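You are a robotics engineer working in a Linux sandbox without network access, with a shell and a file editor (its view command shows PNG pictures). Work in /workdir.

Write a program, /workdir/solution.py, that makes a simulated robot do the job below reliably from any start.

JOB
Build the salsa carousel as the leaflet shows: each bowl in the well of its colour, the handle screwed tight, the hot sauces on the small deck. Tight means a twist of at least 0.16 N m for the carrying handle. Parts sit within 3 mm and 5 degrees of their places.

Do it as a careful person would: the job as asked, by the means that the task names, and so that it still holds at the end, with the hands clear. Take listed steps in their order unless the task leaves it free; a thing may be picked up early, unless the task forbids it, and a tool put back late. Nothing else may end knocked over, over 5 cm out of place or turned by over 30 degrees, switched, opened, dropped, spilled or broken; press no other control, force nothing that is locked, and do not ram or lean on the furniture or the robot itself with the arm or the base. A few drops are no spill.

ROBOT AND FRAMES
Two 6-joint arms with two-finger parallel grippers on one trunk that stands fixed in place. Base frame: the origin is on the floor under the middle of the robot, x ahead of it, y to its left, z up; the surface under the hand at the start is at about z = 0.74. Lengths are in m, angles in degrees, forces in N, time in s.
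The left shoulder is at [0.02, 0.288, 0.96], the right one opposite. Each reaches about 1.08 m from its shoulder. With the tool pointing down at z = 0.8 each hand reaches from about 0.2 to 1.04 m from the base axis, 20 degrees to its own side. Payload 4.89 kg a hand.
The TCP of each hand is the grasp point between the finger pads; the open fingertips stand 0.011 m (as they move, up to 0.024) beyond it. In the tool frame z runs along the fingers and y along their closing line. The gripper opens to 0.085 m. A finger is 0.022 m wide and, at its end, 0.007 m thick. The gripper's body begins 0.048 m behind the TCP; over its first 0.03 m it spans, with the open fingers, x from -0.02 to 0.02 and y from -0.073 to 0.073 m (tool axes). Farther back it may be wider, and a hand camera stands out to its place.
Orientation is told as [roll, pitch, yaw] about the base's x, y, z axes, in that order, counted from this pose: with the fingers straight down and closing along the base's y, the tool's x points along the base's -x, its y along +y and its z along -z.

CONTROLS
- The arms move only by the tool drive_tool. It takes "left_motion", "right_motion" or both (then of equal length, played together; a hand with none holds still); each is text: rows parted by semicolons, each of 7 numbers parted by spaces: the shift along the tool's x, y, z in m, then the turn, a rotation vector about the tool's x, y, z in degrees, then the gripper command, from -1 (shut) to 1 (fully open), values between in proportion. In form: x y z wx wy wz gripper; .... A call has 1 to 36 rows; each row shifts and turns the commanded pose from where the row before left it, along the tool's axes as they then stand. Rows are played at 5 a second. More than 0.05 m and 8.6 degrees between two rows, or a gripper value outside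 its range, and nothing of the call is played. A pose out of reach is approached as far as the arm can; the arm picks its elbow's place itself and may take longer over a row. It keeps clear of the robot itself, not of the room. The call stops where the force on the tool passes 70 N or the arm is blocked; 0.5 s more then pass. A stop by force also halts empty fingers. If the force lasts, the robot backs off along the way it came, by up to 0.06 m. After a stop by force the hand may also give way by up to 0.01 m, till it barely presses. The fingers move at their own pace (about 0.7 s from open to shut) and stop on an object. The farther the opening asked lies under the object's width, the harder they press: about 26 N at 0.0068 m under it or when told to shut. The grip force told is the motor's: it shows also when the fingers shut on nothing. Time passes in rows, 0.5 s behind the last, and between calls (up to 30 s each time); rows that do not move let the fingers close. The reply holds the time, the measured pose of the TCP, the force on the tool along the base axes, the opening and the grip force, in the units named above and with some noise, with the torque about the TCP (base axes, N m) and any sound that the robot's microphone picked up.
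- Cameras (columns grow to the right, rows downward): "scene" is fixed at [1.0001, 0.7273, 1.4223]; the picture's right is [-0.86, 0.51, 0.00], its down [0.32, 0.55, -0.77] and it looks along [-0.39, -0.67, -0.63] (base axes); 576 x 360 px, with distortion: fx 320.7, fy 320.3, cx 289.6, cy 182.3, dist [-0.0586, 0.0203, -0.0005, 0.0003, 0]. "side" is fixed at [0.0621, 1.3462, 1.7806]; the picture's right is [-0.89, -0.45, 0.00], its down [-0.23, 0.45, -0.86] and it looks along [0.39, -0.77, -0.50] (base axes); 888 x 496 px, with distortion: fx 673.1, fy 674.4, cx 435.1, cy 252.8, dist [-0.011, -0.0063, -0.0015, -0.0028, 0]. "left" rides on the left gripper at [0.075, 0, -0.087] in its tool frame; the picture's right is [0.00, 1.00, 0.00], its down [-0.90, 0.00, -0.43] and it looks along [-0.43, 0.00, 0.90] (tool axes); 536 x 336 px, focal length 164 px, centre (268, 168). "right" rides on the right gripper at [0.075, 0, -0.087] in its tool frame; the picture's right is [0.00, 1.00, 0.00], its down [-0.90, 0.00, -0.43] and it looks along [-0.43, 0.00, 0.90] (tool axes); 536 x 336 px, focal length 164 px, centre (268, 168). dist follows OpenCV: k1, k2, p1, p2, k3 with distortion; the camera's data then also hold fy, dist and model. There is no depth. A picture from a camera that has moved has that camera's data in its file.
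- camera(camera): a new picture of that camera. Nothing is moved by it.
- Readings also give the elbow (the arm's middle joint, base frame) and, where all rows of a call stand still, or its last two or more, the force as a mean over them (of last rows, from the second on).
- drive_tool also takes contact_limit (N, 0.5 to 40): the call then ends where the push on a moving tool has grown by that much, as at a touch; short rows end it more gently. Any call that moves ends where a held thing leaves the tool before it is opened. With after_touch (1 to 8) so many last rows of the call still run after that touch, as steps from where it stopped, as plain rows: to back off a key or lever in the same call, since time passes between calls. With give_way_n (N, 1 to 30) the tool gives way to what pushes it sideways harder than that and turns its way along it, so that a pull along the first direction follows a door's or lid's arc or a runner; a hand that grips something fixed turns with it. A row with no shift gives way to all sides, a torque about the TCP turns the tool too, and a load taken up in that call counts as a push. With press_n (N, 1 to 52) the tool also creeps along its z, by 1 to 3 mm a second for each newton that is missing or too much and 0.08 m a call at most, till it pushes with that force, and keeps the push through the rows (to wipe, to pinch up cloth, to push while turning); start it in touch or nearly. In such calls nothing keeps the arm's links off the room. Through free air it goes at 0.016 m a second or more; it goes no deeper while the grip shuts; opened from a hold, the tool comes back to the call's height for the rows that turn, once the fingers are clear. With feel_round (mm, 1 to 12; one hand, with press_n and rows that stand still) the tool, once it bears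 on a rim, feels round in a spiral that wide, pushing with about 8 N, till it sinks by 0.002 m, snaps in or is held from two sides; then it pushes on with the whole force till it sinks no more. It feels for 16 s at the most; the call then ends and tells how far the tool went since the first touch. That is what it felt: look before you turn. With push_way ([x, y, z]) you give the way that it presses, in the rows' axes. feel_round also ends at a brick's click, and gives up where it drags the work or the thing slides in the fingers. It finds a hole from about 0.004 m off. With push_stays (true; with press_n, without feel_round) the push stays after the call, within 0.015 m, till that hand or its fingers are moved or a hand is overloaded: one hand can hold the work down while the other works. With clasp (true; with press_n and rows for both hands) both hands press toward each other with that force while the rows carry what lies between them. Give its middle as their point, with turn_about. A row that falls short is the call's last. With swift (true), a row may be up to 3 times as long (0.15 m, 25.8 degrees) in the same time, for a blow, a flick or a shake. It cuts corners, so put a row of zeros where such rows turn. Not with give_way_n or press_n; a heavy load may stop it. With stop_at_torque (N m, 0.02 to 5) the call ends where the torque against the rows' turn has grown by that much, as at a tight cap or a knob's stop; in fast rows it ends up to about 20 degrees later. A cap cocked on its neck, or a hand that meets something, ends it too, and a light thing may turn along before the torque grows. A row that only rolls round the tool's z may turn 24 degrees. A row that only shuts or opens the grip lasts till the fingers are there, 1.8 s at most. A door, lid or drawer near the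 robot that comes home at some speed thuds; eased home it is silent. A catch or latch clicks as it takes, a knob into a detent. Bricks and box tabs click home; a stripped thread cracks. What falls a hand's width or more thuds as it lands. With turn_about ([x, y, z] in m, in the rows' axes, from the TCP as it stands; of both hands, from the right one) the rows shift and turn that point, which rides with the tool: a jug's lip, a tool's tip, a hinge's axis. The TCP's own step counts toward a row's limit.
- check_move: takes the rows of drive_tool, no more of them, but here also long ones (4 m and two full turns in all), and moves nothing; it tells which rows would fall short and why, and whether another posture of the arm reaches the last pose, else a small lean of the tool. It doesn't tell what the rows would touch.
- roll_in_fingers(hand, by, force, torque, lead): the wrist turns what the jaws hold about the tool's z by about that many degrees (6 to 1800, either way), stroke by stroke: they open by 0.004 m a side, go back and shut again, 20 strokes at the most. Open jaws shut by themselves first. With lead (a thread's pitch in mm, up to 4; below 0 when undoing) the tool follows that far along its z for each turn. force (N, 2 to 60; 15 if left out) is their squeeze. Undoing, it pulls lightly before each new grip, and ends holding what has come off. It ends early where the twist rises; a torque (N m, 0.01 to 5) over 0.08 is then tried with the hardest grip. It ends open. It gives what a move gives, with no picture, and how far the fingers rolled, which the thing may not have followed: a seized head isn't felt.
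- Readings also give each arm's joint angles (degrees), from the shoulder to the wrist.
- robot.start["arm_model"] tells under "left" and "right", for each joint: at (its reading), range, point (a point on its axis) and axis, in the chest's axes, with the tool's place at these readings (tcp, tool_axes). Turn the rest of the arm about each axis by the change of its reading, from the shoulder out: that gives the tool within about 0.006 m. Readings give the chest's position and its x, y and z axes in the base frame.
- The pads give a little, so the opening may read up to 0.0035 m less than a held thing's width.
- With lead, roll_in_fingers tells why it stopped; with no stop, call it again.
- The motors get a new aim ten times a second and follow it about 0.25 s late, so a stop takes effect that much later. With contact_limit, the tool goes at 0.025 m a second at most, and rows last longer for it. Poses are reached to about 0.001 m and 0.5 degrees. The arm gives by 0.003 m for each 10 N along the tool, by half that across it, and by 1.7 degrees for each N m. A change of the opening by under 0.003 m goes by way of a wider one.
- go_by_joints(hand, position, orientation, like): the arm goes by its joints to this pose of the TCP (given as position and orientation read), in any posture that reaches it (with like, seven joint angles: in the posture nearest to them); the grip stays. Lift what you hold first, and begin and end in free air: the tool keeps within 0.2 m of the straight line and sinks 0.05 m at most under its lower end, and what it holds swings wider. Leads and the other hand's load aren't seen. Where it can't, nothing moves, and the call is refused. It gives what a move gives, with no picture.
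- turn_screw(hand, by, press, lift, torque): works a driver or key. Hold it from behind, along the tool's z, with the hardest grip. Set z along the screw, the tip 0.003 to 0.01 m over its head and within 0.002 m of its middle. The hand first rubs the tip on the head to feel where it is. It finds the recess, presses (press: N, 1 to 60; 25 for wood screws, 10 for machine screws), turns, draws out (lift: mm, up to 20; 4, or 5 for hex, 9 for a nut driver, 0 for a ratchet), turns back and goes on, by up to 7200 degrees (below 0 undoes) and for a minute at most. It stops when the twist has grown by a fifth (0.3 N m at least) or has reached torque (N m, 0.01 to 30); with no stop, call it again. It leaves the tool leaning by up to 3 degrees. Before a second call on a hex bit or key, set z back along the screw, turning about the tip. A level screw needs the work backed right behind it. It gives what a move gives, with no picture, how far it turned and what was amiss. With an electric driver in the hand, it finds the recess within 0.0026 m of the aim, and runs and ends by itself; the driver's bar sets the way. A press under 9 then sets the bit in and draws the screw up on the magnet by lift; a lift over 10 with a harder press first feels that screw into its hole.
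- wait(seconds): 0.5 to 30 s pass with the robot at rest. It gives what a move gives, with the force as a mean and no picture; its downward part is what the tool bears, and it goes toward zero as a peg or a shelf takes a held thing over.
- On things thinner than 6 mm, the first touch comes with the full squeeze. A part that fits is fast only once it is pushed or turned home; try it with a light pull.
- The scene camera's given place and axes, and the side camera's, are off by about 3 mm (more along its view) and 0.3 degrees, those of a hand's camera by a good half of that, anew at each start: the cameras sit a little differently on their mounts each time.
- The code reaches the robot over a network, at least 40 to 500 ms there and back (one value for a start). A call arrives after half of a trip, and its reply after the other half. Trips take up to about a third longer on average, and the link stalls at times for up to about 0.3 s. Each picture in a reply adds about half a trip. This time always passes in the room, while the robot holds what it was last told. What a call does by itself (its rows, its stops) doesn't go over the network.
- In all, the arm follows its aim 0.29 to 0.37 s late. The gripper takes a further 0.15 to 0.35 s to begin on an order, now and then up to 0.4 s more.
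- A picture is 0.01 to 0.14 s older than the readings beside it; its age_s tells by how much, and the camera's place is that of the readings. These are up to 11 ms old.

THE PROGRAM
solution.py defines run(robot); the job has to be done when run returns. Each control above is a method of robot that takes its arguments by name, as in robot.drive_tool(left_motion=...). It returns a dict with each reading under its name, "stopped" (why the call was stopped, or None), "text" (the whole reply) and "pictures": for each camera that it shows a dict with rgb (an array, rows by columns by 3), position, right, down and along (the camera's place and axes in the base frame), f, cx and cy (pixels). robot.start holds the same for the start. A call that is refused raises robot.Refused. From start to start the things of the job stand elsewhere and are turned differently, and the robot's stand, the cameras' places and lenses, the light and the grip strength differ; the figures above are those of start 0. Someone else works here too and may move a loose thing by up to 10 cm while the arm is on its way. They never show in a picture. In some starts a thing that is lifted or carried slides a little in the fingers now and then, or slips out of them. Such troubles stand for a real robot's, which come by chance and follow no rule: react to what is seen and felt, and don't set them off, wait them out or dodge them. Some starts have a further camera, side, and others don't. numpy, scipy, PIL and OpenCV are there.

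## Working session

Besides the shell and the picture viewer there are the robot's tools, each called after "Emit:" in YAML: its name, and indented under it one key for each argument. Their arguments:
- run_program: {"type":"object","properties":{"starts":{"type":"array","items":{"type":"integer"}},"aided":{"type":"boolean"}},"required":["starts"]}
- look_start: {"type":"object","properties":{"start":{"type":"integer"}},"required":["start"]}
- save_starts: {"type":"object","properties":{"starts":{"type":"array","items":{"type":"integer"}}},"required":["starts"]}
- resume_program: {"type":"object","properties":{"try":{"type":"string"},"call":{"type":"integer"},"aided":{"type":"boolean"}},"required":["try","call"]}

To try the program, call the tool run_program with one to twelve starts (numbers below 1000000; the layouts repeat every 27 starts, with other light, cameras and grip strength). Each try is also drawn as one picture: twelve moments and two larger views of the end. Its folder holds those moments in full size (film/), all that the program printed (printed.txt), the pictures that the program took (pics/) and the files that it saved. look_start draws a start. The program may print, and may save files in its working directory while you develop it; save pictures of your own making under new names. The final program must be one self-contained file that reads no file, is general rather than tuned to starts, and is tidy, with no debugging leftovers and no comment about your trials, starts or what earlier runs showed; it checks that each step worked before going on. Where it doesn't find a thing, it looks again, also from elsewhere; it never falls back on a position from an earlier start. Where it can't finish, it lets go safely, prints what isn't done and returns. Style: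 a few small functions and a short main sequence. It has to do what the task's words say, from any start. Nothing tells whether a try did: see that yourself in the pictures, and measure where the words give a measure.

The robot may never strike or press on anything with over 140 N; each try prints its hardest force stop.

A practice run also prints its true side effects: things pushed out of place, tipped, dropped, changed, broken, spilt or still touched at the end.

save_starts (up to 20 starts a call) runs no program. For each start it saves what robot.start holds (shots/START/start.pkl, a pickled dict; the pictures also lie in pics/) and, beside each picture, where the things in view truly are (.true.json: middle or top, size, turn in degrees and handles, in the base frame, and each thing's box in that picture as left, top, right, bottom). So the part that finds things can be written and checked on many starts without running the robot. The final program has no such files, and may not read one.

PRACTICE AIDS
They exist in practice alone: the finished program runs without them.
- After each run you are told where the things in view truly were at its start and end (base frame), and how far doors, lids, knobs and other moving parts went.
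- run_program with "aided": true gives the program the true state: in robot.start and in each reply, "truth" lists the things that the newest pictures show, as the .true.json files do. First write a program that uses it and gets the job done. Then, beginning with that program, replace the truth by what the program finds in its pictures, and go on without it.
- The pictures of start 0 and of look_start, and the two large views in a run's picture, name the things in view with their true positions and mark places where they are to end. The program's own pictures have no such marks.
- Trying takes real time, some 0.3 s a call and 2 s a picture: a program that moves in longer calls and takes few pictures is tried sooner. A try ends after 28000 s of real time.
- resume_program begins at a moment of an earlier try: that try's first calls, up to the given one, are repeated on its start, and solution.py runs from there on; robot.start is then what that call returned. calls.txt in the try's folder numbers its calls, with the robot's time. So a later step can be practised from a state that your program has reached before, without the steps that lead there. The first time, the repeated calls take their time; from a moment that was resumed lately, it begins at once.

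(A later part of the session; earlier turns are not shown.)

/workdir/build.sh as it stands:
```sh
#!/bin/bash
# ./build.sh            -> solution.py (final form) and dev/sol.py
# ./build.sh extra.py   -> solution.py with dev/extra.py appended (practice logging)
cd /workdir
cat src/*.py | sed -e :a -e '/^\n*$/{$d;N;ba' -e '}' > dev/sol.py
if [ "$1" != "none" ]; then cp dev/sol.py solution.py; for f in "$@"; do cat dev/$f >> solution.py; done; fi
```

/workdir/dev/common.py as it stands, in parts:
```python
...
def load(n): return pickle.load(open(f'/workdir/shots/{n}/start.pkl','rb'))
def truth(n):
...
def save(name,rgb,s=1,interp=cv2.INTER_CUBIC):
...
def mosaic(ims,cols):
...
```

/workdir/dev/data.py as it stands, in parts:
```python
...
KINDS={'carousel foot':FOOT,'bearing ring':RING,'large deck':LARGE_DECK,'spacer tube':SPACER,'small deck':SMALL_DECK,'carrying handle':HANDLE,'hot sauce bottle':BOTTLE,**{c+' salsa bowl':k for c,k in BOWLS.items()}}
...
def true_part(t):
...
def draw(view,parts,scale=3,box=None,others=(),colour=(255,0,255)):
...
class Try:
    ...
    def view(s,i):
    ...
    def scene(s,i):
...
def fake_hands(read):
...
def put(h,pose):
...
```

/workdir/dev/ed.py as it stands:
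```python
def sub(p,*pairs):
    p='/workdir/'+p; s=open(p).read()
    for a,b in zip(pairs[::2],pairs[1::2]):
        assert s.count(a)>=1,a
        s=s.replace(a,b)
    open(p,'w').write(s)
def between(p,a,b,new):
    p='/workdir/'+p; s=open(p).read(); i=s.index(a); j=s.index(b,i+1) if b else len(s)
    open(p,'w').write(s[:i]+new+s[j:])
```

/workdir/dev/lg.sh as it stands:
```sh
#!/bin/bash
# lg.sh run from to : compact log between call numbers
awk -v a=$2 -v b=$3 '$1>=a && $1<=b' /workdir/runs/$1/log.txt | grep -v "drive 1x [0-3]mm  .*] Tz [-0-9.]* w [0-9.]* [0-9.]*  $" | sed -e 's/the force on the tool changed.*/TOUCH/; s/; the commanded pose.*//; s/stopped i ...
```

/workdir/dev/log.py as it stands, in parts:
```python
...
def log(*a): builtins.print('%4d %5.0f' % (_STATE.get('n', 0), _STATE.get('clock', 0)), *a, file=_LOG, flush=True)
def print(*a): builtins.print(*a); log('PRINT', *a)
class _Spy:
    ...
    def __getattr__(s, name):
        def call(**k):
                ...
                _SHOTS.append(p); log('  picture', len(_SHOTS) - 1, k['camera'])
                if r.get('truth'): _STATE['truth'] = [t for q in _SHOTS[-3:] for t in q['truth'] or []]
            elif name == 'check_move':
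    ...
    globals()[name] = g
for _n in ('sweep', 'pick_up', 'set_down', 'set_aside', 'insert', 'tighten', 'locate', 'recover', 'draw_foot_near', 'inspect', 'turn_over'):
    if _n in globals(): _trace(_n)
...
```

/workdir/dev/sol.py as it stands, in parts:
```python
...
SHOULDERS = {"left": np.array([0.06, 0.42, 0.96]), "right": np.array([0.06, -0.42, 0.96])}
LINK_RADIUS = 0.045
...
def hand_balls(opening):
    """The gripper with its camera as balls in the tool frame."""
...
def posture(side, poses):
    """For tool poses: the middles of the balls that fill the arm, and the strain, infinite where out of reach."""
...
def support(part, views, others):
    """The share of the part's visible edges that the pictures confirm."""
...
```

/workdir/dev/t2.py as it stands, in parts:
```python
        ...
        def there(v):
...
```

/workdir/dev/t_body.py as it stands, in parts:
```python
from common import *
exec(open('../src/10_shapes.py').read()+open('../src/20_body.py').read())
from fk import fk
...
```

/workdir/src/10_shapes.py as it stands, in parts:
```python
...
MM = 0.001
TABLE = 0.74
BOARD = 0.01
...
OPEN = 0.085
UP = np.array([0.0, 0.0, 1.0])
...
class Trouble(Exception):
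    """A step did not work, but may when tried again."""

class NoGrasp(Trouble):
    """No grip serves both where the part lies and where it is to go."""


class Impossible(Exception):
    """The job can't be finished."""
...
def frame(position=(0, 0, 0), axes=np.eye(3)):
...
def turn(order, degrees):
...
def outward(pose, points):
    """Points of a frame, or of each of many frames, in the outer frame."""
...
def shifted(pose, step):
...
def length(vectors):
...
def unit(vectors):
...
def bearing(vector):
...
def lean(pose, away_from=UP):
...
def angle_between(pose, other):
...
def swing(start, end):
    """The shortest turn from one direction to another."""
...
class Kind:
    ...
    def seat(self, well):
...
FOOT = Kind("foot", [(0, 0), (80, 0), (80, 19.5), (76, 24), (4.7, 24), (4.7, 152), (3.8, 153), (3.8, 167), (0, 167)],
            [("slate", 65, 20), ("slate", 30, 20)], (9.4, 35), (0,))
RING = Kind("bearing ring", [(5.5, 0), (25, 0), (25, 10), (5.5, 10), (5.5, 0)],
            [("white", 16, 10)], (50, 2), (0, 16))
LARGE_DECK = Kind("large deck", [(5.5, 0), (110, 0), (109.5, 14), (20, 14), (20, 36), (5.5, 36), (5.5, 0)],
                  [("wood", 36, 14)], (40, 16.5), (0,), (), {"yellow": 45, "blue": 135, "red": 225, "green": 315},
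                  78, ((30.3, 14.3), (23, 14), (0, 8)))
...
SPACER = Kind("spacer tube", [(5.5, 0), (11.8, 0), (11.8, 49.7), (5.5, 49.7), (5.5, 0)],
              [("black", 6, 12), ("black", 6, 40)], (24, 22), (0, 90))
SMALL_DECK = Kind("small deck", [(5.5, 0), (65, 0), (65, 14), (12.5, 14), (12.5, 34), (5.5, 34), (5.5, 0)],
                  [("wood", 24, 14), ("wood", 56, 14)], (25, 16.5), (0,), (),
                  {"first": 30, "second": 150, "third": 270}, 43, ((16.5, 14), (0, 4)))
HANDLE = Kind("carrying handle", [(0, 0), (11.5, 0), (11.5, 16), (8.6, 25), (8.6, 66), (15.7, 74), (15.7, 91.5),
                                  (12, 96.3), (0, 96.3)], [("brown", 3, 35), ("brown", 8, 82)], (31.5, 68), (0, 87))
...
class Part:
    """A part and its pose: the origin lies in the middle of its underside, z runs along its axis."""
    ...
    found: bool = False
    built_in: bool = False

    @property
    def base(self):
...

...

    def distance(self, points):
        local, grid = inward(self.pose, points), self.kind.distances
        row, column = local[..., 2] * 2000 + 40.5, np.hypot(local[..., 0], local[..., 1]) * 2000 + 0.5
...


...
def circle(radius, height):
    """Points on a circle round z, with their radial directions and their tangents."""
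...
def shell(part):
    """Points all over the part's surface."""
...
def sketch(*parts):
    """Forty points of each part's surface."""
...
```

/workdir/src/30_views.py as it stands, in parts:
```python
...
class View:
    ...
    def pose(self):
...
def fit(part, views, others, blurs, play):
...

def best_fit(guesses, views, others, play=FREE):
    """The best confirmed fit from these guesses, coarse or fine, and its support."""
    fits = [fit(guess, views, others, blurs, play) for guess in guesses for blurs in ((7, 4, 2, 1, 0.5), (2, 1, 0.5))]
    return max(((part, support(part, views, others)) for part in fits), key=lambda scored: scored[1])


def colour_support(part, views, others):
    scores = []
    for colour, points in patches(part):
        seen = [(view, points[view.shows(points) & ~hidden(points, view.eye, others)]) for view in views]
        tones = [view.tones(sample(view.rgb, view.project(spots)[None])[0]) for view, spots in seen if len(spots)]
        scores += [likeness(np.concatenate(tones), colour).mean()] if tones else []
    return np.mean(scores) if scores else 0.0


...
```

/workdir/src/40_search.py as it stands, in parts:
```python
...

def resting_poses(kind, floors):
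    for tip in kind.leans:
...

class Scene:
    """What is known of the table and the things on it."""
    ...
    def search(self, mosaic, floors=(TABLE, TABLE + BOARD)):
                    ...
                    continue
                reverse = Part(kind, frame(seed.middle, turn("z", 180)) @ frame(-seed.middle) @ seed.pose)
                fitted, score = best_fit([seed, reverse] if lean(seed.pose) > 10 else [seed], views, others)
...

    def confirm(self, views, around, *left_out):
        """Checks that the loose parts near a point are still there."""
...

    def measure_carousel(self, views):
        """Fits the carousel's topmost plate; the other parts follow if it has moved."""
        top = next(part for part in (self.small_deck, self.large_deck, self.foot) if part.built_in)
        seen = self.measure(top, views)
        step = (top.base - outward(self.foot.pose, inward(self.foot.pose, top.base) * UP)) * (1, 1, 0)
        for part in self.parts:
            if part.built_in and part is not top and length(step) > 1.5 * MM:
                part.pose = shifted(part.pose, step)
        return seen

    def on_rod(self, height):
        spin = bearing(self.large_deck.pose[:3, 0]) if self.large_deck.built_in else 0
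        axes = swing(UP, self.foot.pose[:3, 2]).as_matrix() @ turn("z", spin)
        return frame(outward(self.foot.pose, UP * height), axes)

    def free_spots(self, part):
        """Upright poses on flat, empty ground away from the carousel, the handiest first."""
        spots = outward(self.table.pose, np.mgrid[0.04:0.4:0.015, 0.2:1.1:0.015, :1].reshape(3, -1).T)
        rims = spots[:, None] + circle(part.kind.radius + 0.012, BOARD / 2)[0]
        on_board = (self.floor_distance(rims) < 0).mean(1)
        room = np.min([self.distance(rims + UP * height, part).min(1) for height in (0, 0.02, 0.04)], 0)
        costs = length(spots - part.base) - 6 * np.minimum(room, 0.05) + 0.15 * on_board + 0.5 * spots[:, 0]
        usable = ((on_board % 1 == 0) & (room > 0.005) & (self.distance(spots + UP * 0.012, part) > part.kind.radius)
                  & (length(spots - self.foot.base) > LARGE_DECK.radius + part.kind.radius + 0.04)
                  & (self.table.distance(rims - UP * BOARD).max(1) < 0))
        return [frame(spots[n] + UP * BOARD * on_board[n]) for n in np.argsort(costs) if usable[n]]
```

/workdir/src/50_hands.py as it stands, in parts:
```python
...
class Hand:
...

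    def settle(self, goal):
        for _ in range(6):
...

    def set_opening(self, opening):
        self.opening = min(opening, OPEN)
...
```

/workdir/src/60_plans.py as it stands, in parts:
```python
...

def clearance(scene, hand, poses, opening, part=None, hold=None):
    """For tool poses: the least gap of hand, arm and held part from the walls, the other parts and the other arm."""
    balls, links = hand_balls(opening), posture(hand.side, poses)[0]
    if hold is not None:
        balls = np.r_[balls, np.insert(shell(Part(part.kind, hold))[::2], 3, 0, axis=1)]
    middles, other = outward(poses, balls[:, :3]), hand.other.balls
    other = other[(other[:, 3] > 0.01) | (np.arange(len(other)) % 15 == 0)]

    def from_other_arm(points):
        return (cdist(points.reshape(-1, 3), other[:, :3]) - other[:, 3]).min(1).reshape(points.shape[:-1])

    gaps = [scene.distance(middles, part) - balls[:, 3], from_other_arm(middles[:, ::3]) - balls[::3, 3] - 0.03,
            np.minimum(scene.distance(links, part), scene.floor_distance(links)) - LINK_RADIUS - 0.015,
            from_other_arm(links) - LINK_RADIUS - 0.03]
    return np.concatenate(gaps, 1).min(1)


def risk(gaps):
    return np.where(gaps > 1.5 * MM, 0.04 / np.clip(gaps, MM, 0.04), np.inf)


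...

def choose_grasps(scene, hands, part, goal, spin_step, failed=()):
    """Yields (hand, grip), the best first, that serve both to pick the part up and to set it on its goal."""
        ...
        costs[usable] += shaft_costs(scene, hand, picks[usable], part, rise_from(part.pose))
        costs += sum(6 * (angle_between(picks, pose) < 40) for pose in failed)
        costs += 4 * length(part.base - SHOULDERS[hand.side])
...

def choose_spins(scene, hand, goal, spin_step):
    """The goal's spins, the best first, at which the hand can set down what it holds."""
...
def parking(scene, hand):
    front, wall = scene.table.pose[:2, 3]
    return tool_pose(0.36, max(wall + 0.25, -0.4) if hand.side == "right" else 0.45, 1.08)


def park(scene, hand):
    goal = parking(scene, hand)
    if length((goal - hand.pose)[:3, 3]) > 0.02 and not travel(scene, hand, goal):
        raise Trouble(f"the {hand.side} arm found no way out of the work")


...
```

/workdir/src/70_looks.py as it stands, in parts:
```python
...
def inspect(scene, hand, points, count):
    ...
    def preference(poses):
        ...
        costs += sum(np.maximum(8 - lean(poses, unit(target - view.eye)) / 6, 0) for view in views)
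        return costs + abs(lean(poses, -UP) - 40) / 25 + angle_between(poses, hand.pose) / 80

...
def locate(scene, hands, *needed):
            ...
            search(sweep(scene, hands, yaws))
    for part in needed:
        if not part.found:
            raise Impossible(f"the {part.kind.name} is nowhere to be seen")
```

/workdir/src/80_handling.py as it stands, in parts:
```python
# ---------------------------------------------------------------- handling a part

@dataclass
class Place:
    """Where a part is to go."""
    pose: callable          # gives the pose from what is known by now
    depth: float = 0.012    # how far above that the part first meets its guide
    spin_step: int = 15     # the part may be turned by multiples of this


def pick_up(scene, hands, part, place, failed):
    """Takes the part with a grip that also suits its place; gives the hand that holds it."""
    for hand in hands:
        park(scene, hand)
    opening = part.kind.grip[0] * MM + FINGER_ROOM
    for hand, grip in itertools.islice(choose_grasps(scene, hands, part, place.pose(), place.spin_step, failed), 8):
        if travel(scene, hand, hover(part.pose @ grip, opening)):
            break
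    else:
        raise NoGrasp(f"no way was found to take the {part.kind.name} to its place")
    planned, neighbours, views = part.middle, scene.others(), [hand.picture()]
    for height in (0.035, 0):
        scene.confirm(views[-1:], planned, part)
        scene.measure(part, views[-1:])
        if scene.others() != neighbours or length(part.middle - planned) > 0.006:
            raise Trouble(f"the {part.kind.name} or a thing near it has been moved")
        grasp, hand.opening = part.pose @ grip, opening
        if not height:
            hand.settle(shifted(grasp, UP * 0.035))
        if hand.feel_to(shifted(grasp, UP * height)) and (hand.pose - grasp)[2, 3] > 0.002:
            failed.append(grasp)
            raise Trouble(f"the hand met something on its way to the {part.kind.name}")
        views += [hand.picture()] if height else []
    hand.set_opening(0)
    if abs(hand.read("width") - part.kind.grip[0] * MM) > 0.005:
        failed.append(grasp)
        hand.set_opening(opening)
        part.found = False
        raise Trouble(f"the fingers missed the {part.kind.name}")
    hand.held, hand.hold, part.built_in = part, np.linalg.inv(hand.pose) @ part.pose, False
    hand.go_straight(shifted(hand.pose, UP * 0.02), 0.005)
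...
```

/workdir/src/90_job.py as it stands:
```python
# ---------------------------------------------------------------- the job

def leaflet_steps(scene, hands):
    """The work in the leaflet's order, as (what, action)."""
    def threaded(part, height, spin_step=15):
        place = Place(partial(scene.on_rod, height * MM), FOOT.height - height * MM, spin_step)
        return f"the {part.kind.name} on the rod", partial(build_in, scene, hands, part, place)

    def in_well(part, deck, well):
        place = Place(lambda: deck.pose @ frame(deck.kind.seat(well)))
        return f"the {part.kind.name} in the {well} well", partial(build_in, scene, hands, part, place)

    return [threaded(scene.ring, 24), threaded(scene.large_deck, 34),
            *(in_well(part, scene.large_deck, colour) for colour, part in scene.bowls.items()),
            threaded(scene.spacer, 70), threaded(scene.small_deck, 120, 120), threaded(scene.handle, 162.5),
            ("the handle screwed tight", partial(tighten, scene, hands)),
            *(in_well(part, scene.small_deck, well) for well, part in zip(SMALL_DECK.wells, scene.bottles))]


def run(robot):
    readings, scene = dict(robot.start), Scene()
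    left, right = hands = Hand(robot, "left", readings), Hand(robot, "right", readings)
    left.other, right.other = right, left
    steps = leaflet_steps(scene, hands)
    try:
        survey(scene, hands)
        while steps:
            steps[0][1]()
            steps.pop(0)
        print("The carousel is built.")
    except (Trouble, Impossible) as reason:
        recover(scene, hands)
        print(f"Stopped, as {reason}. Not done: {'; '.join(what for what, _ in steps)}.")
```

```bash
cd /workdir/dev && export OMP_NUM_THREADS=1 OPENBLAS_NUM_THREADS=1 && python3 - <<'E'
from data import *
T=Try('014_start2'); sc=T.scene(100); H=fake_hands(T.S[100]['read']); l,r=H
for z in(.9657,.8886):
    P=r.pose; P[2,3]=z; put(r,P); a,b=l.balls,r.balls
    D=cdist(a[:,:3],b[:,:3])-a[:,3:]-b[:,3]; i,j=np.unravel_index(D.argmin(),D.shape); print(z,D.min(),a[i],i-len(a),b[j],j-len(b))
E
cd ..; grep -h "check {" runs/014_*/log.txt | grep short | sed 's/.*would fall short//' | sed 's/[0-9.]\+/N/g' | cut -c1-110 | sort | uniq -c | sort -rn | head; grep -h "out of reach" runs/014_*/log.txt | cut -c1-20,130-330; dev/lg.sh 014_start30 411 600 "picture\|drive\|LOCATE\|INSPECT\|large deck" | head -50
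```

```text
0.9657 0.054959287128219556 [ 0.48 -0.07  1.07  0.02] -23 [ 0.52 -0.12  1.17  0.04] -15
0.8886 6.838722217708537e-05 [ 0.48 -0.07  1.07  0.02] -23 [ 0.52 -0.12  1.09  0.04] -15
 645  1258   l drive reach, approached as far as the arm can': 'row 1 (row 1: the arm would meet the other arm; short by 0.003 m and 0.0 degrees)'}
 646  1259   l drivef reach, approached as far as the arm can': 'row 1 (row 1: the arm would meet the other arm; short by 0.003 m and 0.0 degrees)'}
 647  1260   l drivereach, approached as far as the arm can': 'row 1 (row 1: the arm would meet the other arm; short by 0.004 m and 0.0 degrees)'}
 648  1261   l drive reach, approached as far as the arm can': 'row 1 (row 1: the arm would meet the other arm; short by 0.003 m and 0.0 degrees)'}
 649  1262   l drivef reach, approached as far as the arm can': 'row 1 (row 1: the arm would meet the other arm; short by 0.004 m and 0.0 degrees)'}
 650  1263   l drive reach, approached as far as the arm can': 'row 1 (row 1: the arm would meet the other arm; short by 0.003 m and 0.0 degrees)'}
 651  1264   l drive6  {'left hand out of reach, approached as far as the arm can': 'row 1 (row 1: the arm would meet the other arm; short by 0.004 m and 0.0 degrees)'}
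 652  1277   l drive855369]} [640.2  32.6 941.1] [ -0.2  14.8 -89.1] F [-0.3 -0.3 -1. ] Tz 0.0 w 0.0298 30.0  {'left hand out of reach, approached as far as the arm can': "row 1, 2 (row 1: the arm would meet the robot's b
 653  1278   l drive.6  {'left hand out of reach, approached as far as the arm can': 'row 1 (row 1: the arm would meet the other arm; short by 0.003 m and 0.0 degrees)'}
 654  1290   l drive855369]} [640.2  32.6 941.1] [ -0.2  14.8 -89.1] F [-0.5 -0.8 -1.5] Tz -0.02 w 0.0298 29.6  {'left hand out of reach, approached as far as the arm can': "row 1, 2 (row 1: the arm would meet the robot's
 655  1292   l drive4  {'left hand out of reach, approached as far as the arm can': 'row 1 (row 1: the arm would meet the other arm; short by 0.004 m and 0.0 degrees)'}
 656  1304   l drive855369]} [640.2  32.6 941.1] [ -0.2  14.8 -89.1] F [ 0.3  0.2 -1.6] Tz 0.02 w 0.0298 29.7  {'left hand out of reach, approached as far as the arm can': "row 1, 2 (row 1: the arm would meet the robot's 
 491   920   r drive7.0  {'right hand out of reach, approached as far as the arm can': 'row 16 (row 16: the arm would meet the other arm; short by 0.004 m and 0.0 degrees)'}
 496   929   r drive6.9  {'right hand out of reach, approached as far as the arm can': 'row 17 (row 17: the arm would meet the other arm; short by 0.005 m and 0.0 degrees)'}
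 561  1005   r drivef reach, approached as far as the arm can': 'row 1 (row 1: the arm would meet the other arm; short by 0.003 m and 0.0 degrees)'}
 565  1008   r driveof reach, approached as far as the arm can': 'row 1 (row 1: the arm would meet the other arm; short by 0.003 m and 0.0 degrees)'}
 566  1009   r driveof reach, approached as far as the arm can': 'row 1 (row 1: the arm would meet the other arm; short by 0.003 m and 0.0 degrees)'}
 567  1010   r drive {'right hand out of reach, approached as far as the arm can': 'row 1 (row 1: the arm would meet the other arm; short by 0.004 m and 0.0 degrees)'}
 568  1023   r drive33255]} [787.1 -31.  836.3] [  5.3  -9.6 -45. ] F [ 1.   1.  -0.1] Tz 0.01 w 0.0573 41.8  {'right hand out of reach, approached as far as the arm can': "row 1, 2 (row 1: the arm would meet the robot's 
 569  1024   r drive.5  {'right hand out of reach, approached as far as the arm can': 'row 1 (row 1: the arm would meet the other arm; short by 0.004 m and 0.0 degrees)'}
 570  1036   r drive33255]} [787.1 -31.  836.3] [  5.3  -9.6 -45. ] F [-0.3 -0.8 -0.7] Tz 0.02 w 0.0573 41.2  {'right hand out of reach, approached as far as the arm can': "row 1, 2 (row 1: the arm would meet the robot's 
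 571  1037   r drive.4  {'right hand out of reach, approached as far as the arm can': 'row 1 (row 1: the arm would meet the other arm; short by 0.003 m and 0.0 degrees)'}
 572  1050   r drive33255]} [787.1 -31.  836.3] [  5.3  -9.6 -45. ] F [-0.5  0.3 -0.4] Tz -0.02 w 0.0573 41.7  {'right hand out of reach, approached as far as the arm can': "row 1, 2 (row 1: the arm would meet the robot's
 411 762 fit blue bowl [711.3 45.7 780.4] lean 3.0 TRUE err [-0.2 -1.1 -1.3] tilt 0 moved [-0.5 0.6 0.8] sup 0.75 2 views
 411 762 PICK_UP yellow bowl
 418 774 fit yellow bowl [ 550.6 -165.5 747.3] lean 26.9 TRUE err [ 1.5 0.8 -1.4] tilt 25 moved [ 2. 0.7 -0. ] sup 0.65 1 views
 420 780 fit yellow bowl [ 548.1 -166.4 747.3] lean 26.9 TRUE err [ 0.3 -0.2 -1.4] tilt 25 moved [-2.5 -0.9 0. ] sup 0.67 1 views
 426 791 SET_DOWN right
 435 803 fit yellow bowl [793.2 -35.3 927.3] lean 4.6 TRUE err [ 0.3 -0.1 -0.5] tilt 5 moved [ 2.1 -3.1 1. ] sup 0.66 3 views
 435 803 INSERT right
 448 822 fit yellow bowl [787.6 -31.3 782.1] lean 0.2 TRUE err [-1.5 0.7 0.3] tilt 0 moved [-2.3 0.3 0. ] sup 0.59 2 views
 448 822 PICK_UP yellow bowl
 455 835 fit yellow bowl [788.3 -31. 782.1] lean 0.0 TRUE err [-0.7 1. 0.3] tilt 0 moved [ 0.8 0.3 -0. ] sup 0.62 1 views
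 457 840 fit yellow bowl [788.2 -30.6 782.1] lean 0.0 TRUE err [-0.8 1.4 0.3] tilt 0 moved [-0.1 0.4 0. ] sup 0.58 1 views
 465 852 SET_DOWN left
 474 862 fit yellow bowl [791.3 -33.3 925.4] lean 1.7 TRUE err [ 0.4 -0.8 -0.4] tilt 0 moved [ 0.8 -1.3 -0.4] sup 0.66 3 views
 474 862 INSERT left
 489 882 fit yellow bowl [789.9 -28.4 779.3] lean 6.3 TRUE err [ 1.4 0.6 -2.5] tilt 0 moved [ 0.1 3.7 -1.6] sup 0.65 2 views
 489 882 PICK_UP yellow bowl
 496 896 fit yellow bowl [789.9 -30.2 779.3] lean 6.3 TRUE err [ 1.6 -1.1 -2.5] tilt 0 moved [ 0. -1.8 -0. ] sup 0.68 1 views
 498 900 fit yellow bowl [790.4 -28.4 779.3] lean 6.3 TRUE err [ 1.5 0.6 -2.5] tilt 0 moved [0.5 1.9 0. ] sup 0.67 1 views
 507 914 SET_DOWN right
 517 929 fit yellow bowl [789. -34.9 926. ] lean 4.6 TRUE err [-0.3 -0.4 0.2] tilt 7 moved [-0.7 -2.1 2.3] sup 0.62 3 views
 517 929 INSERT right
 533 951 fit yellow bowl [787.1 -29.6 781.4] lean 5.5 TRUE err [-0.7 -0.4 -0.4] tilt 0 moved [-1.4 1.6 0.7] sup 0.64 2 views
 533 951 PICK_UP yellow bowl
 540 965 fit yellow bowl [787.1 -29.8 781.4] lean 5.5 TRUE err [-0.6 -0.6 -0.4] tilt 0 moved [-0. -0.2 -0. ] sup 0.72 1 views
 542 969 fit yellow bowl [788.4 -28.4 781.4] lean 5.5 TRUE err [ 0.2 0.8 -0.4] tilt 0 moved [1.3 1.4 0. ] sup 0.70 1 views
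 548 981 SET_DOWN right
 558 996 fit yellow bowl [788.7 -34.5 926.2] lean 7.5 TRUE err [-0.5 0.9 0.3] tilt 6 moved [ 0.3 -2.3 0.5] sup 0.62 3 views
 558 996 INSERT right
 584 1066 fit yellow bowl [787.4 -28.6 925.5] lean 3.1 TRUE err [-1.7 0.4 0.8] tilt 2 moved [-0.2 0.9 0. ] sup 0.64 3 views
 584 1066 INSERT right
 600 1087 fit yellow bowl [787.1 -32.1 780.8] lean 0.0 TRUE err [-1.9 -0.1 -0.9] tilt 0 moved [-1.5 -0.6 0. ] sup 0.55 2 views
 600 1087 PICK_UP green bowl
```

```bash
cd /workdir/dev && export OMP_NUM_THREADS=1 OPENBLAS_NUM_THREADS=1 && cat > t10.py <<'E'
from data import *
import sys
rows=pickle.load(open('/tmp/p1.pkl','rb'))+pickle.load(open('/tmp/p2.pkl','rb'))
K={k.name:k for k in KINDS.values()}
TT={}
for name,f in {'lin':lambda x,t:x,'sqrt':lambda x,t:2*np.sqrt((x+5)*t),'log30':lambda x,t:(t+30)*np.log(x+30),'sqrt.7':lambda x,t:1.4*np.sqrt((x+5)*t)}.items():
    out=[]; last=None
    for r,i,kn,ghost,q,F,oth,s,err,mv in rows:
        if r not in TT: TT[r]=Try(r)
        if last!=(r,i):
            v=TT[r].view(i); last=(r,i); sm=np.float32(f(cv2.GaussianBlur(np.float32(v.rgb),(0,0),.6),np.mean(v.camera.table_colour)))
            v.slopes=[cv2.Scharr(sm,-1,*o,scale=1/32) for o in((1,0),(0,1))]
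        if ghost and (err<.004 or s<.15): continue
        oth=[Part(K[n],p) for n,p in oth]
        out.append((ghost,support(Part(K[kn],F),[v],oth)))
    out=np.array(out); print(name,np.percentile(out[out[:,0]==0,1],(0,1,5,20,50)),np.sort(out[out[:,0]==1,1])[[-90,-45,-18,-9,-1]])
E
python3 t10.py; python3 - <<'E'
from data import *
T=Try('014_start2'); v=T.view(37); sc=T.scene(37); b=min(sc.bottles,key=lambda p:length(p.base-(.637,-.137,.74)))
ims=[draw(v,q,6,box=(b.middle,.07)) for q in([],[b])]
T=Try('014_start30')
for i,s in enumerate(T.S):
    if s['n'] in(488,489,532):
        v=T.view(i); p=true_part([t for t in s['truth'] if 'yellow' in t['name']][0]); ims+=[draw(v,q,6,box=(p.middle,.06)) for q in([],[p])]
save('a.png',mosaic(ims,4))
E
```

```text
lin [0.36 0.47 0.53 0.63 0.74] [0.23 0.27 0.36 0.43 0.63]
sqrt [0.35 0.47 0.52 0.63 0.74] [0.24 0.28 0.36 0.44 0.59]
log30 [0.36 0.45 0.51 0.62 0.73] [0.24 0.3  0.37 0.45 0.58]
sqrt.7 [0.32 0.44 0.5  0.6  0.71] [0.21 0.26 0.33 0.42 0.57]
```

View /workdir/view/a.png

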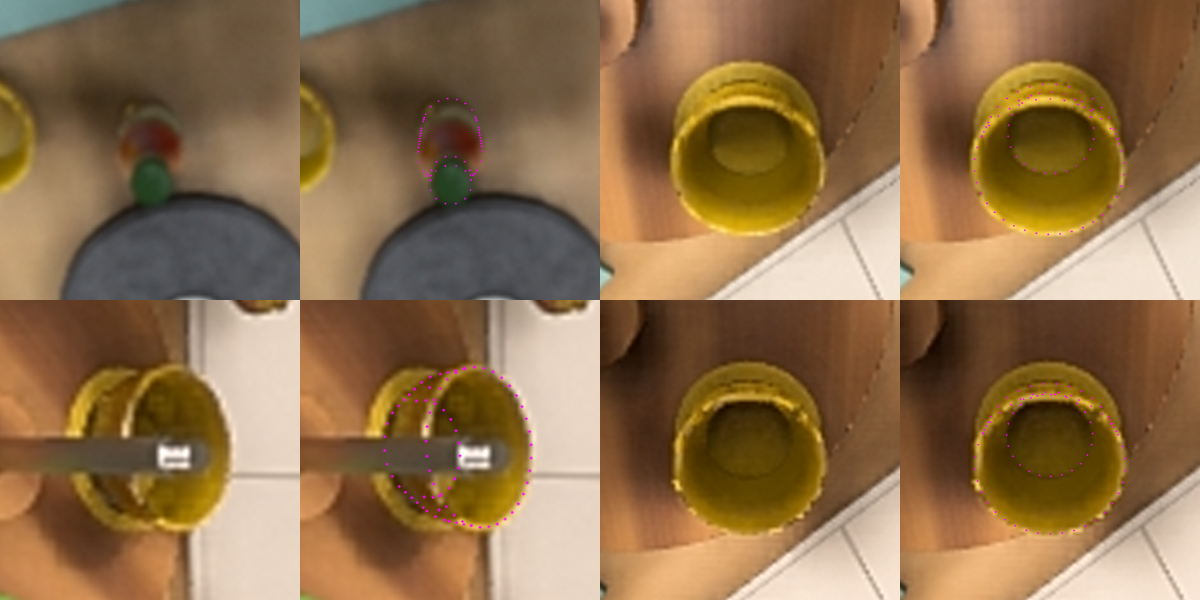

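```bash
cd /workdir/dev && export OMP_NUM_THREADS=1 OPENBLAS_NUM_THREADS=1 && python3 - <<'E'
from ed import *
sub('src/10_shapes.py','''class NoGrasp(Trouble):
    """No grip serves both where the part lies and where it is to go."""''','''class NoWay(Trouble):
    """No grip or route serves both where the part lies and where it is to go."""''')
between('src/30_views.py','def best_fit(','def colour_support(','''def best_fit(guesses, views, others, play=FREE):
    """The best confirmed fit from these guesses, and its support; a coarse fit has to beat the fine ones."""
    def best(blurs):
        fits = [fit(guess, views, others, blurs, play) for guess in guesses]
        return max(((part, support(part, views, others)) for part in fits), key=lambda scored: scored[1])

    return plainer(best((2, 1, 0.5)), best((7, 4, 2, 1, 0.5)), 0.02)


def plainer(plain, other, handicap=0.06):
    return plain if plain[1] + handicap > other[1] else other


''')
between('src/40_search.py','def resting_poses(','class Scene','''def resting_pose(kind, tip, spin):
    """The pose in which a part, tipped toward a bearing, rests on the ground with its middle over the origin."""
    part = Part(kind, frame(axes=turn("yz", (tip, spin))))
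    return shifted(part.pose, -part.middle * (1, 1, 0) - UP * shell(part)[:, 2].min())


def resting_poses(kind, floors):
    for tip in kind.leans:
        for spin in range(0, 360, 360 if tip % 180 == 0 and not kind.wells else 15 if kind.wells or tip > 80 else 45):
            yield from (shifted(resting_pose(kind, tip, spin), UP * floor) for floor in floors)


def turned(part, axes):
    return replace(part, pose=frame(part.middle, axes) @ frame(-part.middle) @ part.pose)


def settled_fit(seed, views, others, floors):
    """Fits a part from a rough pose; it is taken to stand upright on a floor unless the pictures deny that."""
    part, score = best_fit([seed, turned(seed, turn("z", 180))] if lean(seed.pose) > 10 else [seed], views, others)
    if part.kind in (RING, SPACER) and part.pose[:3, 2] @ (-1, 0, 2) < 0:
        part.pose = part.pose @ frame(UP * part.kind.height, turn("x", 180))
    if lean(part.pose) > 9:
        return part, score
    upright = turned(part, swing(part.pose[:3, 2], UP).as_matrix())
    upright.pose[2, 3] = min(floors, key=lambda floor: abs(floor - upright.base[2]))
    return plainer(best_fit([upright], views, others, RESTING), (part, score))


''')
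between('src/40_search.py','                reverse = Part(kind','    def confirm(','''                fitted, score = settled_fit(seed, views, others, floors)
                score *= min(colour_support(fitted, views, others) / 0.25, 1)
                if score > best and self.can_rest(fitted, 0.004):
                    part.pose, part.found, best = fitted.pose, True, score

    def measure(self, part, views, may_tip=True):
        """Fits a resting part to new pictures; it goes missing if they should show it and don't."""
        others = self.others(part)
        views = good_views(part, views, others)
        if views:
            sights = unit(np.array([view.eye for view in views]) - part.middle)
            fitted, score = best_fit([part], views, others, RESTING)
            if may_tip and (sights @ sights.T).min() < 0.9:
                fitted, score = plainer((fitted, score), best_fit([part], views, others))
            part.found = score > min(0.26 + 30 * length(fitted.middle - part.middle), 0.5)
            part.pose = fitted.pose if part.found else part.pose
        return bool(views) and part.found

''')
between('src/40_search.py','    def measure_carousel(',None,'''    def measure_carousel(self, views):
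        """Fits the carousel's topmost plate; the other built-in parts move with it."""
        for plate in [part for part in (self.small_deck, self.large_deck, self.foot) if part.built_in][:1]:
            before = plate.pose
            self.measure(plate, views, may_tip=False)
            for part in self.others(plate):
                if part.built_in:
                    part.pose = plate.pose @ np.linalg.inv(before) @ part.pose

    def on_rod(self, height):
        spin = bearing(self.large_deck.pose[:3, 0]) if self.large_deck.built_in else 0
        return frame(self.foot.base + UP * height, turn("z", spin))

    def ground(self, radius):
        """Spots on the table's near half that have level ground all round."""
        spots = outward(self.table.pose, np.mgrid[radius:0.4:0.01, 0.2:1.1:0.01, :1].reshape(3, -1).T)
        on_board = (self.floor_distance(spots[:, None] + circle(radius, BOARD / 2)[0]) < 0).mean(1)
        return (spots + np.outer(on_board, UP * BOARD))[on_board % 1 == 0]

    def free_spots(self, part, radius):
        """Yields a few empty spots away from the carousel, the handiest first."""
        spots = self.ground(radius + 0.012)
        room = np.min([self.distance(spots + UP * height, part) for height in (0.005, 0.03)], 0) - radius
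        costs = length(spots - part.base) / 2 - 6 * np.minimum(room, 0.06) + abs(spots[:, 0] - 0.62)
        costs[(room < 0.015) | (length(spots - self.foot.base) < LARGE_DECK.radius + radius + 0.04)] = np.inf
        for _ in range(4):
            if np.isfinite(costs.min()):
                spot = spots[costs.argmin()]
                costs[length(spots - spot) < 0.1] = np.inf
                yield spot


''')
between('src/50_hands.py','    def settle(','    def set_opening(','''    def settle(self, goal, within=0.5 * MM):
        for _ in range(6):
            miss = (goal - self.pose)[:3, 3]
            if length(miss * (1, 1, 0.3)) < within and angle_between(goal, self.pose) < 0.8:
                return
            self.go_straight(shifted(goal, -0.2 * miss), 0.005)

''')
between('src/60_plans.py','def clearance(','def risk(','''def clearance(scene, hand, poses, opening, part=None, hold=None):
    """For tool poses: the least gap of hand, arm and held part from the walls, the other parts and the other arm."""
    balls, links = hand_balls(opening), posture(hand.side, poses)[0]
    if hold is not None:
        balls = np.r_[balls, np.insert(shell(Part(part.kind, hold))[::2], 3, 0, axis=1)]
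    middles, other = outward(poses, balls[:, :3]), hand.other.balls
    other = other[(other[:, 3] > 0.01) | (np.arange(len(other)) % 15 == 0)]
    if hand.other.held:  # it needs room to set its load down
        other = np.concatenate([other - (0, 0, drop, 0) for drop in (0, 0.05, 0.1, 0.15)])

    def from_other_arm(points):
        return (cdist(points.reshape(-1, 3), other[:, :3]) - other[:, 3]).min(1).reshape(points.shape[:-1])

    gaps = [scene.distance(middles, part) - balls[:, 3], from_other_arm(middles[:, ::3]) - balls[::3, 3] - 0.02,
            np.minimum(scene.distance(links, part), scene.floor_distance(links)) - LINK_RADIUS - 0.015,
            from_other_arm(links) - LINK_RADIUS - 0.02]
    return np.concatenate(gaps, 1).min(1)


''')
sub('src/70_looks.py','''        return costs + abs(lean(poses, -UP) - 40) / 25''','''        costs += 60 * np.maximum((target[1] - poses[:, 1, 3]) * np.sign(SHOULDERS[hand.side][1]), 0)
        return costs + abs(lean(poses, -UP) - 40) / 25''','''    for part in needed:
        if not part.found:
            raise Impossible(f"the {part.kind.name} is nowhere to be seen")
''','')
open('/workdir/src/80_handling.py','w').write('''# ---------------------------------------------------------------- handling a part

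@dataclass
class Place:
    """Where a part is to go."""
    pose: callable          # gives the pose from what is known by now
    depth: float = 0.012    # how far above that the part first meets its guide
    spin_step: int = 15     # the part may be turned by multiples of this


def approach(scene, part, grasps):
    """Brings the open fingers round the part, looking at it twice on the way; gives the hand."""
    opening = part.kind.grip[0] * MM + FINGER_ROOM
    for hand, grip in itertools.islice(grasps, 8):
        if travel(scene, hand, hover(shifted(part.pose @ grip, UP * 0.05), opening)):
            break
    else:
        raise NoWay(f"no way was found to take the {part.kind.name}")
    planned, known, hand.opening = part.middle, scene.others(), opening
    for height in (0.035, 0):
        views = [hand.picture()]
        scene.confirm(views, planned, part)
        scene.measure(part, views)
        if scene.others() != known or length(part.middle - planned) > 0.006:
            raise Trouble(f"the {part.kind.name} or a thing near it isn't where it was")
        grasp = part.pose @ grip
        if not height:
            hand.settle(shifted(grasp, UP * 0.035), MM)
        if hand.feel_to(shifted(grasp, UP * height)) and (hand.pose - grasp)[2, 3] > 0.003:
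            part.give_up(grasp)
            raise Trouble(f"the hand met something on its way to the {part.kind.name}")
    return hand


def pick_up(scene, hands, part, place):
    """Takes the part with a grip that also suits its place; gives the hand that holds it."""
    park(scene, *hands)
    hand = approach(scene, part, choose_grasps(scene, hands, part, place.pose(), place.spin_step))
    opening = hand.opening
    hand.set_opening(0)
    if abs(hand.read("width") - part.kind.grip[0] * MM) > 0.005:
        hand.set_opening(opening)
        part.give_up(hand.pose)
        raise Trouble(f"the fingers missed the {part.kind.name}")
    hand.held, hand.hold, part.built_in = part, np.linalg.inv(hand.pose) @ part.pose, False
    hand.go_straight(shifted(hand.pose, UP * 0.02), 0.005)
    rise(hand)
    return hand


def rise(hand):
    hand.go_straight(hover(hand.pose, float(hand.read("width")), hand.held, hand.hold if hand.held else None), 0.02)


def let_go(hand):
    hand.held = None
    hand.set_opening(hand.read("width") + FINGER_ROOM)
    hand.go_straight(shifted(hand.pose, UP * 0.045))
    rise(hand)
    hand.set_opening(OPEN)


def measure_load(scene, hand, views):
    """Finds how the held part lies in the fingers by now."""
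    part, others = hand.held, scene.others(hand.held)
    fitted, score = best_fit([part], views, others)
    if score < 0.55:
        slides = [hand.pose @ frame((0, 0, 0.01), turn("y", angle)) @ frame((0, 0, -0.01)) @ hand.hold
                  for angle in (0, -20, 20)]
        guesses = [Part(part.kind, shifted(pose, -UP * sag)) for pose in slides for sag in (0, 0.008, 0.018, 0.03)]
        fitted, score = best_fit(guesses, views, others)
    if score < 0.4:
        raise Trouble(f"the {part.kind.name} can't be made out in the fingers")
    part.pose, hand.hold = fitted.pose, np.linalg.inv(hand.pose) @ fitted.pose


def insert(hand, goal, depth):
    """Lowers the held part along its guide, feeling round where it sticks; tells whether it got home."""
    home = goal @ np.linalg.inv(hand.hold)

    def height():
        return (hand.pose - home)[2, 3]

    hand.go_straight(shifted(home, UP * max(height(), depth + 0.01)))
    if hand.feel_to(shifted(home, UP * (depth + 0.005))):
        return False
    hand.settle(shifted(home, UP * (depth + 0.004)))
    for _ in range(3):
        start = np.inf
        while start - height() > 0.002:
            start, on_guide = height(), height() < depth - 0.004
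            aim = max(start - (0.03 if on_guide else 0.01), -0.002)
            hand.feel_to(shifted(home, UP * aim), 7 if on_guide and aim > 0 else 4)
            if aim < 0 and height() < 0.002:
                return True
        hand.drive([hand.pose] * 2, press_n=8, feel_round=3, push_way=(-hand.pose[2, :3]).tolist())
        home = shifted(hand.pose, -UP * height())
    return height() < 0.002


def in_the_way(scene, part, goal):
    return [other for other in scene.others(part) if not other.built_in
            and length((shell(other) - goal[:3, 3])[:, :2]).min() < part.kind.radius + 0.01]


def bring_over(scene, hand, place):
    """Carries the held part over its place; gives the spin at which it is to be set down."""
    part, goal = hand.held, place.pose()
    park(scene, hand.other)
    for spin in [] if in_the_way(scene, part, goal) else choose_spins(scene, hand, goal, place.spin_step)[:6]:
        if travel(scene, hand, hover(goal @ spin @ np.linalg.inv(hand.hold), OPEN, part, hand.hold)):
            return spin
    raise NoWay(f"no way was found to set the {part.kind.name} down")


def set_down(scene, hand, place):
    """Brings the held part over its place, has the other hand's camera check both, and puts it there."""
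    part, known = hand.held, scene.others()
    for _ in range(4):
        spin = bring_over(scene, hand, place)
        planned, before = place.pose(), part.pose
        views = inspect(scene, hand.other, sketch(part, Part(part.kind, planned)), 2) + [hand.picture()]
        measure_load(scene, hand, views)
        scene.measure_carousel(views)
        scene.confirm(views, planned[:3, 3], part)
        if scene.others() != known:
            raise Trouble(f"a thing near the place of the {part.kind.name} isn't where it was")
        if length((place.pose() - planned)[:3, 3]) > 0.008 or angle_between(before, part.pose) > 10:
            continue
        if insert(hand, place.pose() @ spin, place.depth):
            let_go(hand)
            views = [hand.picture(), hand.other.picture()]
            scene.measure_carousel(views)
            part.pose = place.pose() @ spin
            part.found = scene.measure(part, views)
            return
        rise(hand)
    raise Trouble(f"the {part.kind.name} did not go into its place")


def move(scene, hands, part, place):
    holder = next((hand for hand in hands if hand.held is part), None)
    set_down(scene, holder or pick_up(scene, hands, part, place), place)


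def set_aside(scene, hands, part):
    """Puts the part on a free spot: upright if it can, else lying with its top toward the robot."""
    kind = part.kind
    for tip, spin in [(0, 0), *((tip, spin) for tip in kind.leans if 60 < tip < 120 for spin in (180, 130, 230))]:
        for spot in scene.free_spots(part, kind.bound if tip else kind.radius):
            with contextlib.suppress(NoWay):
                return move(scene, hands, part, Place(shifted(resting_pose(kind, tip, spin), spot).copy))
    raise NoWay(f"no way was found to set the {kind.name} aside")


def recover(scene, hands):
    """Leaves both hands empty and above the table, having put down what they held."""
    for hand in hands:
        with contextlib.suppress(Trouble):
            rise(hand)
            if hand.held:
                set_aside(scene, hands, hand.held)
        with contextlib.suppress(Trouble):
            if hand.held:
                hand.feel_to(shifted(hand.pose, UP * (TABLE - shell(hand.held)[:, 2].min())))
                hand.held.found = False
                let_go(hand)
        hand.set_opening(OPEN)


''')
sub('src/10_shapes.py','''    built_in: bool = False
''','''    built_in: bool = False
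    failed_grasps: tuple = ()
''','''    def distance(self, points):
        local, grid''','''    def give_up(self, grasp):
        """Notes that a grasp failed; the part has to be looked for anew."""
        self.found, self.failed_grasps = False, (*self.failed_grasps, grasp)

    def distance(self, points):
        local, grid''')
sub('src/60_plans.py','spin_step, failed=()):','spin_step):','for pose in failed)','for pose in part.failed_grasps)','''def park(scene, hand):
    goal = parking(scene, hand)
    if length((goal - hand.pose)[:3, 3]) > 0.02 and not travel(scene, hand, goal):
        raise Trouble(f"the {hand.side} arm found no way out of the work")
''','''def park(scene, *hands):
    def parked(hand):
        goal = parking(scene, hand)
        return length((goal - hand.pose)[:3, 3]) < 0.02 or travel(scene, hand, goal)

    for hand in [hand for hand in hands if not parked(hand)]:
        if not parked(hand):
            raise Trouble(f"the {hand.side} arm found no way out of the work")
''','''    front, wall = scene.table.pose[:2, 3]
    return tool_pose(0.36, max(wall + 0.25, -0.4)''','''    return tool_pose(0.36, max(scene.table.pose[1, 3] + 0.25, -0.4)''')
open('/workdir/src/90_job.py','w').write('''# ---------------------------------------------------------------- the job

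HANDLE_LOOSE, HANDLE_TIGHT = 162.5 * MM, 155 * MM  # its height on the rod
TWIST = 0.3


def sits(part, goal, sunk=0.0):
    """Whether the part was seen upright at its goal, or by so much deeper."""
    miss = part.base - goal[:3, 3]
    return part.found and length(miss[:2]) < 4 * MM and -sunk - 2.7 * MM < miss[2] < 2.7 * MM and lean(part.pose) < 4.5


def attempts(scene, hands, part, work):
    """Repeats the work on a part, looking again and clearing the hands in between, till it reports success."""
    for _ in range(12):
        try:
            locate(scene, hands, scene.foot, part)
            if not (part.found and scene.foot.found):
                raise Impossible(f"the {(scene.foot if part.found else part).kind.name} is nowhere to be seen")
            if work(scene, hands, part):
                part.built_in = True
                return
        except Trouble as trouble:
            print(f"Trying again: {trouble}.")
            recover(scene, hands)
    raise Impossible(f"all tries with the {part.kind.name} have failed")


def bring(place, scene, hands, part):
    """Tells whether the part sits in its place; if not, takes it there or does the next thing toward that."""
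    goal = place.pose()
    if sits(part, goal):
        return True
    for other in in_the_way(scene, part, goal):
        set_aside(scene, hands, other)
    crowd = [(min(other.distance(np.array([part.middle, goal[:3, 3]]))), number, other)
             for number, other in enumerate(scene.others(part)) if not other.built_in]
    hindrances = [other for gap, _, other in sorted(crowd) if gap < 0.12]
    hindrances.insert(0 if lean(part.pose) > 10 else len(hindrances), part)
    for action in [partial(move, scene, hands, part, place), *(partial(set_aside, scene, hands, p) for p in hindrances)]:
        with contextlib.suppress(NoWay):
            action()
            return False
        recover(scene, hands)
    raise Trouble(f"no way was found to take the {part.kind.name} to its place")


def make_reachable(scene, hands, foot):
    """Tells whether the foot stands level where a hand can work its handle from above; moves it there if not."""
    spots = scene.ground(FOOT.radius + 0.006)
    spots = spots[np.argsort(length(spots - foot.base))]
    for spot in [foot.base, *spots] if lean(foot.pose) < 1 else spots:
        grasps = shifted(grips(HANDLE)[0], spot + UP * (HANDLE_LOOSE + 0.05) + (0.005, 0, 0))
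        if any(np.isfinite(posture(hand.side, grasps)[1]).any() for hand in hands):
            return bring(Place(frame(spot).copy), scene, hands, foot)
    raise Impossible("there is no level ground for the foot within reach")


def screw_on(scene, hands, handle):
    """Sets the handle on the rod and turns it; tells whether it resists the twist and is seen screwed down."""
    place = Place(partial(scene.on_rod, HANDLE_LOOSE), FOOT.height - HANDLE_LOOSE)
    if not sits(handle, place.pose(), HANDLE_LOOSE - HANDLE_TIGHT):
        return bring(place, scene, hands, handle)
    park(scene, *hands)
    grasps = choose_grasps(scene, hands, handle, handle.pose, place.spin_step)
    hand = approach(scene, handle, ((hand, grip) for hand, grip in grasps if lean(grip, -UP) < 1))
    hand.settle(tool_pose(*handle.base[:2], hand.pose[2, 3], yaw=coordinates(hand.pose)[5]))
    roll = partial(hand.command, "roll_in_fingers", hand=hand.side, force=15)
    resisted = any(roll(by=1200, torque=TWIST, lead=1.25) for _ in range(4))
    let_go(hand)
    handle.pose = scene.on_rod(HANDLE_TIGHT)
    handle.found = scene.measure(handle, inspect(scene, hand, sketch(handle), 2))
    return resisted and sits(handle, scene.on_rod(HANDLE_TIGHT))


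def look_over(scene, hands, _):
    """Measures the decks and what stands in their wells from all round."""
    shown, views = [scene.large_deck, scene.small_deck, *scene.bowls.values(), *scene.bottles], []
    for hand in hands:
        park(scene, hand.other)
        views += inspect(scene, hand, sketch(*shown), 3)
    for part in shown:
        scene.measure(part, views, may_tip=not part.kind.wells)
    return True


def leaflet_steps(scene):
    """The steps in the leaflet's order, as (what, part, work); the wells are gone through again at the end."""
    def threaded(part, height, spin_step=15):
        place = Place(partial(scene.on_rod, height * MM), FOOT.height - height * MM, spin_step)
        return f"the {part.kind.name} on the rod", part, partial(bring, place)

    def in_well(part, deck, well):
        place = Place(lambda: deck.pose @ frame(deck.kind.seat(well)))
        return f"the {part.kind.name} in the {well} well", part, partial(bring, place)

    bowls = [in_well(part, scene.large_deck, colour) for colour, part in scene.bowls.items()]
    sauces = [in_well(part, scene.small_deck, well) for well, part in zip(SMALL_DECK.wells, scene.bottles)]
    return [("the foot within reach", scene.foot, make_reachable), threaded(scene.ring, 24),
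            threaded(scene.large_deck, 34), *bowls, threaded(scene.spacer, 70), threaded(scene.small_deck, 120, 120),
            ("the handle screwed tight", scene.handle, screw_on), *sauces,
            ("a last look", scene.foot, look_over), *bowls, *sauces]


def run(robot):
    readings, scene = dict(robot.start), Scene()
    left, right = hands = Hand(robot, "left", readings), Hand(robot, "right", readings)
    left.other, right.other = right, left
    steps = leaflet_steps(scene)
    try:
        survey(scene, hands)
        while steps:
            attempts(scene, hands, *steps[0][1:])
            steps.pop(0)
        park(scene, *hands)
        print("The carousel is built.")
    except (Trouble, Impossible) as reason:
        recover(scene, hands)
        print(f"Stopped, as {reason}. Not done: {'; '.join(dict.fromkeys(step[0] for step in steps)) or 'parking'}.")
''')
sub('dev/log.py',"'tighten', ","'screw_on', 'look_over', 'approach', ")
sub('dev/log.py',"""                if r.get('truth'): _STATE""","""                for t in r.get('truth') or []:
                    old = _STATE.setdefault('was', {}).setdefault(t['name'], [])
                    if not any(length(np.subtract(t['centre'], c)) < 0.006 for c in old):
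                        if len(old) >= (3 if 'bottle' in t['name'] else 1): log('  TRUE new place', t['name'], t['centre'], 'tilt', t['tilt'])
                        old.append(t['centre'])
                if r.get('truth'): _STATE""")
E
../build.sh log.py; python3 -c "import sol"; python3 t5.py a.png 28 44 2>&1 | tail -30
```

```text
28 19s [ 0.4  -0.73] [array([0.26, 0.34]), array([0.3 , 0.34])]  foo .8/.76/.94 lar .2/.75/.75 sma .2/.79/.57 blu .8/.67/.72 yel 1.2/.70/.60 gre .6/.67/.49 red .4/.74/.56 hot .1/.72/.60 hot .5/.67/.52 hot .2/.80/.46 car .4/.82/.56 spa .6/.74/.71 bea .5/.87/.94
44 20s [ 0.5  -0.73] [array([0.34, 0.3 ]), array([0.27, 0.34])]  foo .7/.70/.96 lar .3/.76/.87 sma 1.0/.83/.68 blu .9/.67/.82 yel 1.2/.71/.56 gre 1.1/.68/.64 red 1.2/.69/.50 hot .1/.70/.70 hot .5/.69/.63 hot .2/.68/.46 car .2/.80/.66 spa .5/.74/.82 bea 1.3/.82/.65
```

```bash
cd /workdir/dev && export OMP_NUM_THREADS=1 OPENBLAS_NUM_THREADS=1 && python3 - <<'E'
from ed import *
sub('src/90_job.py','''    if sits(part, goal):
        return True
''','''    if sits(part, goal):
        part.pose = frame(goal[:3, 3], part.pose[:3, :3])
        return True
''')
between('src/90_job.py','    spots = scene.ground(FOOT','def screw_on','''    def reached(spot):
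        grasps = shifted(grips(HANDLE)[0], spot + UP * (HANDLE_LOOSE + 0.05))
        return any(np.isfinite(posture(hand.side, grasps)[1]).any() for hand in hands)

    if lean(foot.pose) < 1 and reached(foot.base + (0.005, 0, 0)):
        return True
    for spot in sorted(scene.ground(FOOT.radius + 0.006), key=lambda spot: length(spot - foot.base)):
        if reached(spot + (0.015, 0, 0)):
            return bring(Place(frame(spot).copy), scene, hands, foot)
    raise Impossible("there is no level ground for the foot within reach")


''')
E
../build.sh log.py; python3 - <<'E'
from data import *
for n in range(27):
    T={t['name']:t for t in truth(n)}; f=np.array(T['carousel foot']['centre'])*(1,1,0)+UP*TABLE
    def reached(spot):
        g=shifted(grips(HANDLE)[0],spot+UP*(HANDLE_LOOSE+.05)); return any(np.isfinite(posture(s,g)[1]).any() for s in SHOULDERS)
    d=next(d for d in np.arange(.3,-.2,-.002) if reached(f+(d,0,0)))
    if d<.06: print(n,f,'spare %.3f'%d)
E
```

```text
12 [0.8  0.03 0.74] spare 0.014
13 [0.85 0.   0.74] spare -0.056
25 [ 0.79 -0.01  0.74] spare 0.006
```

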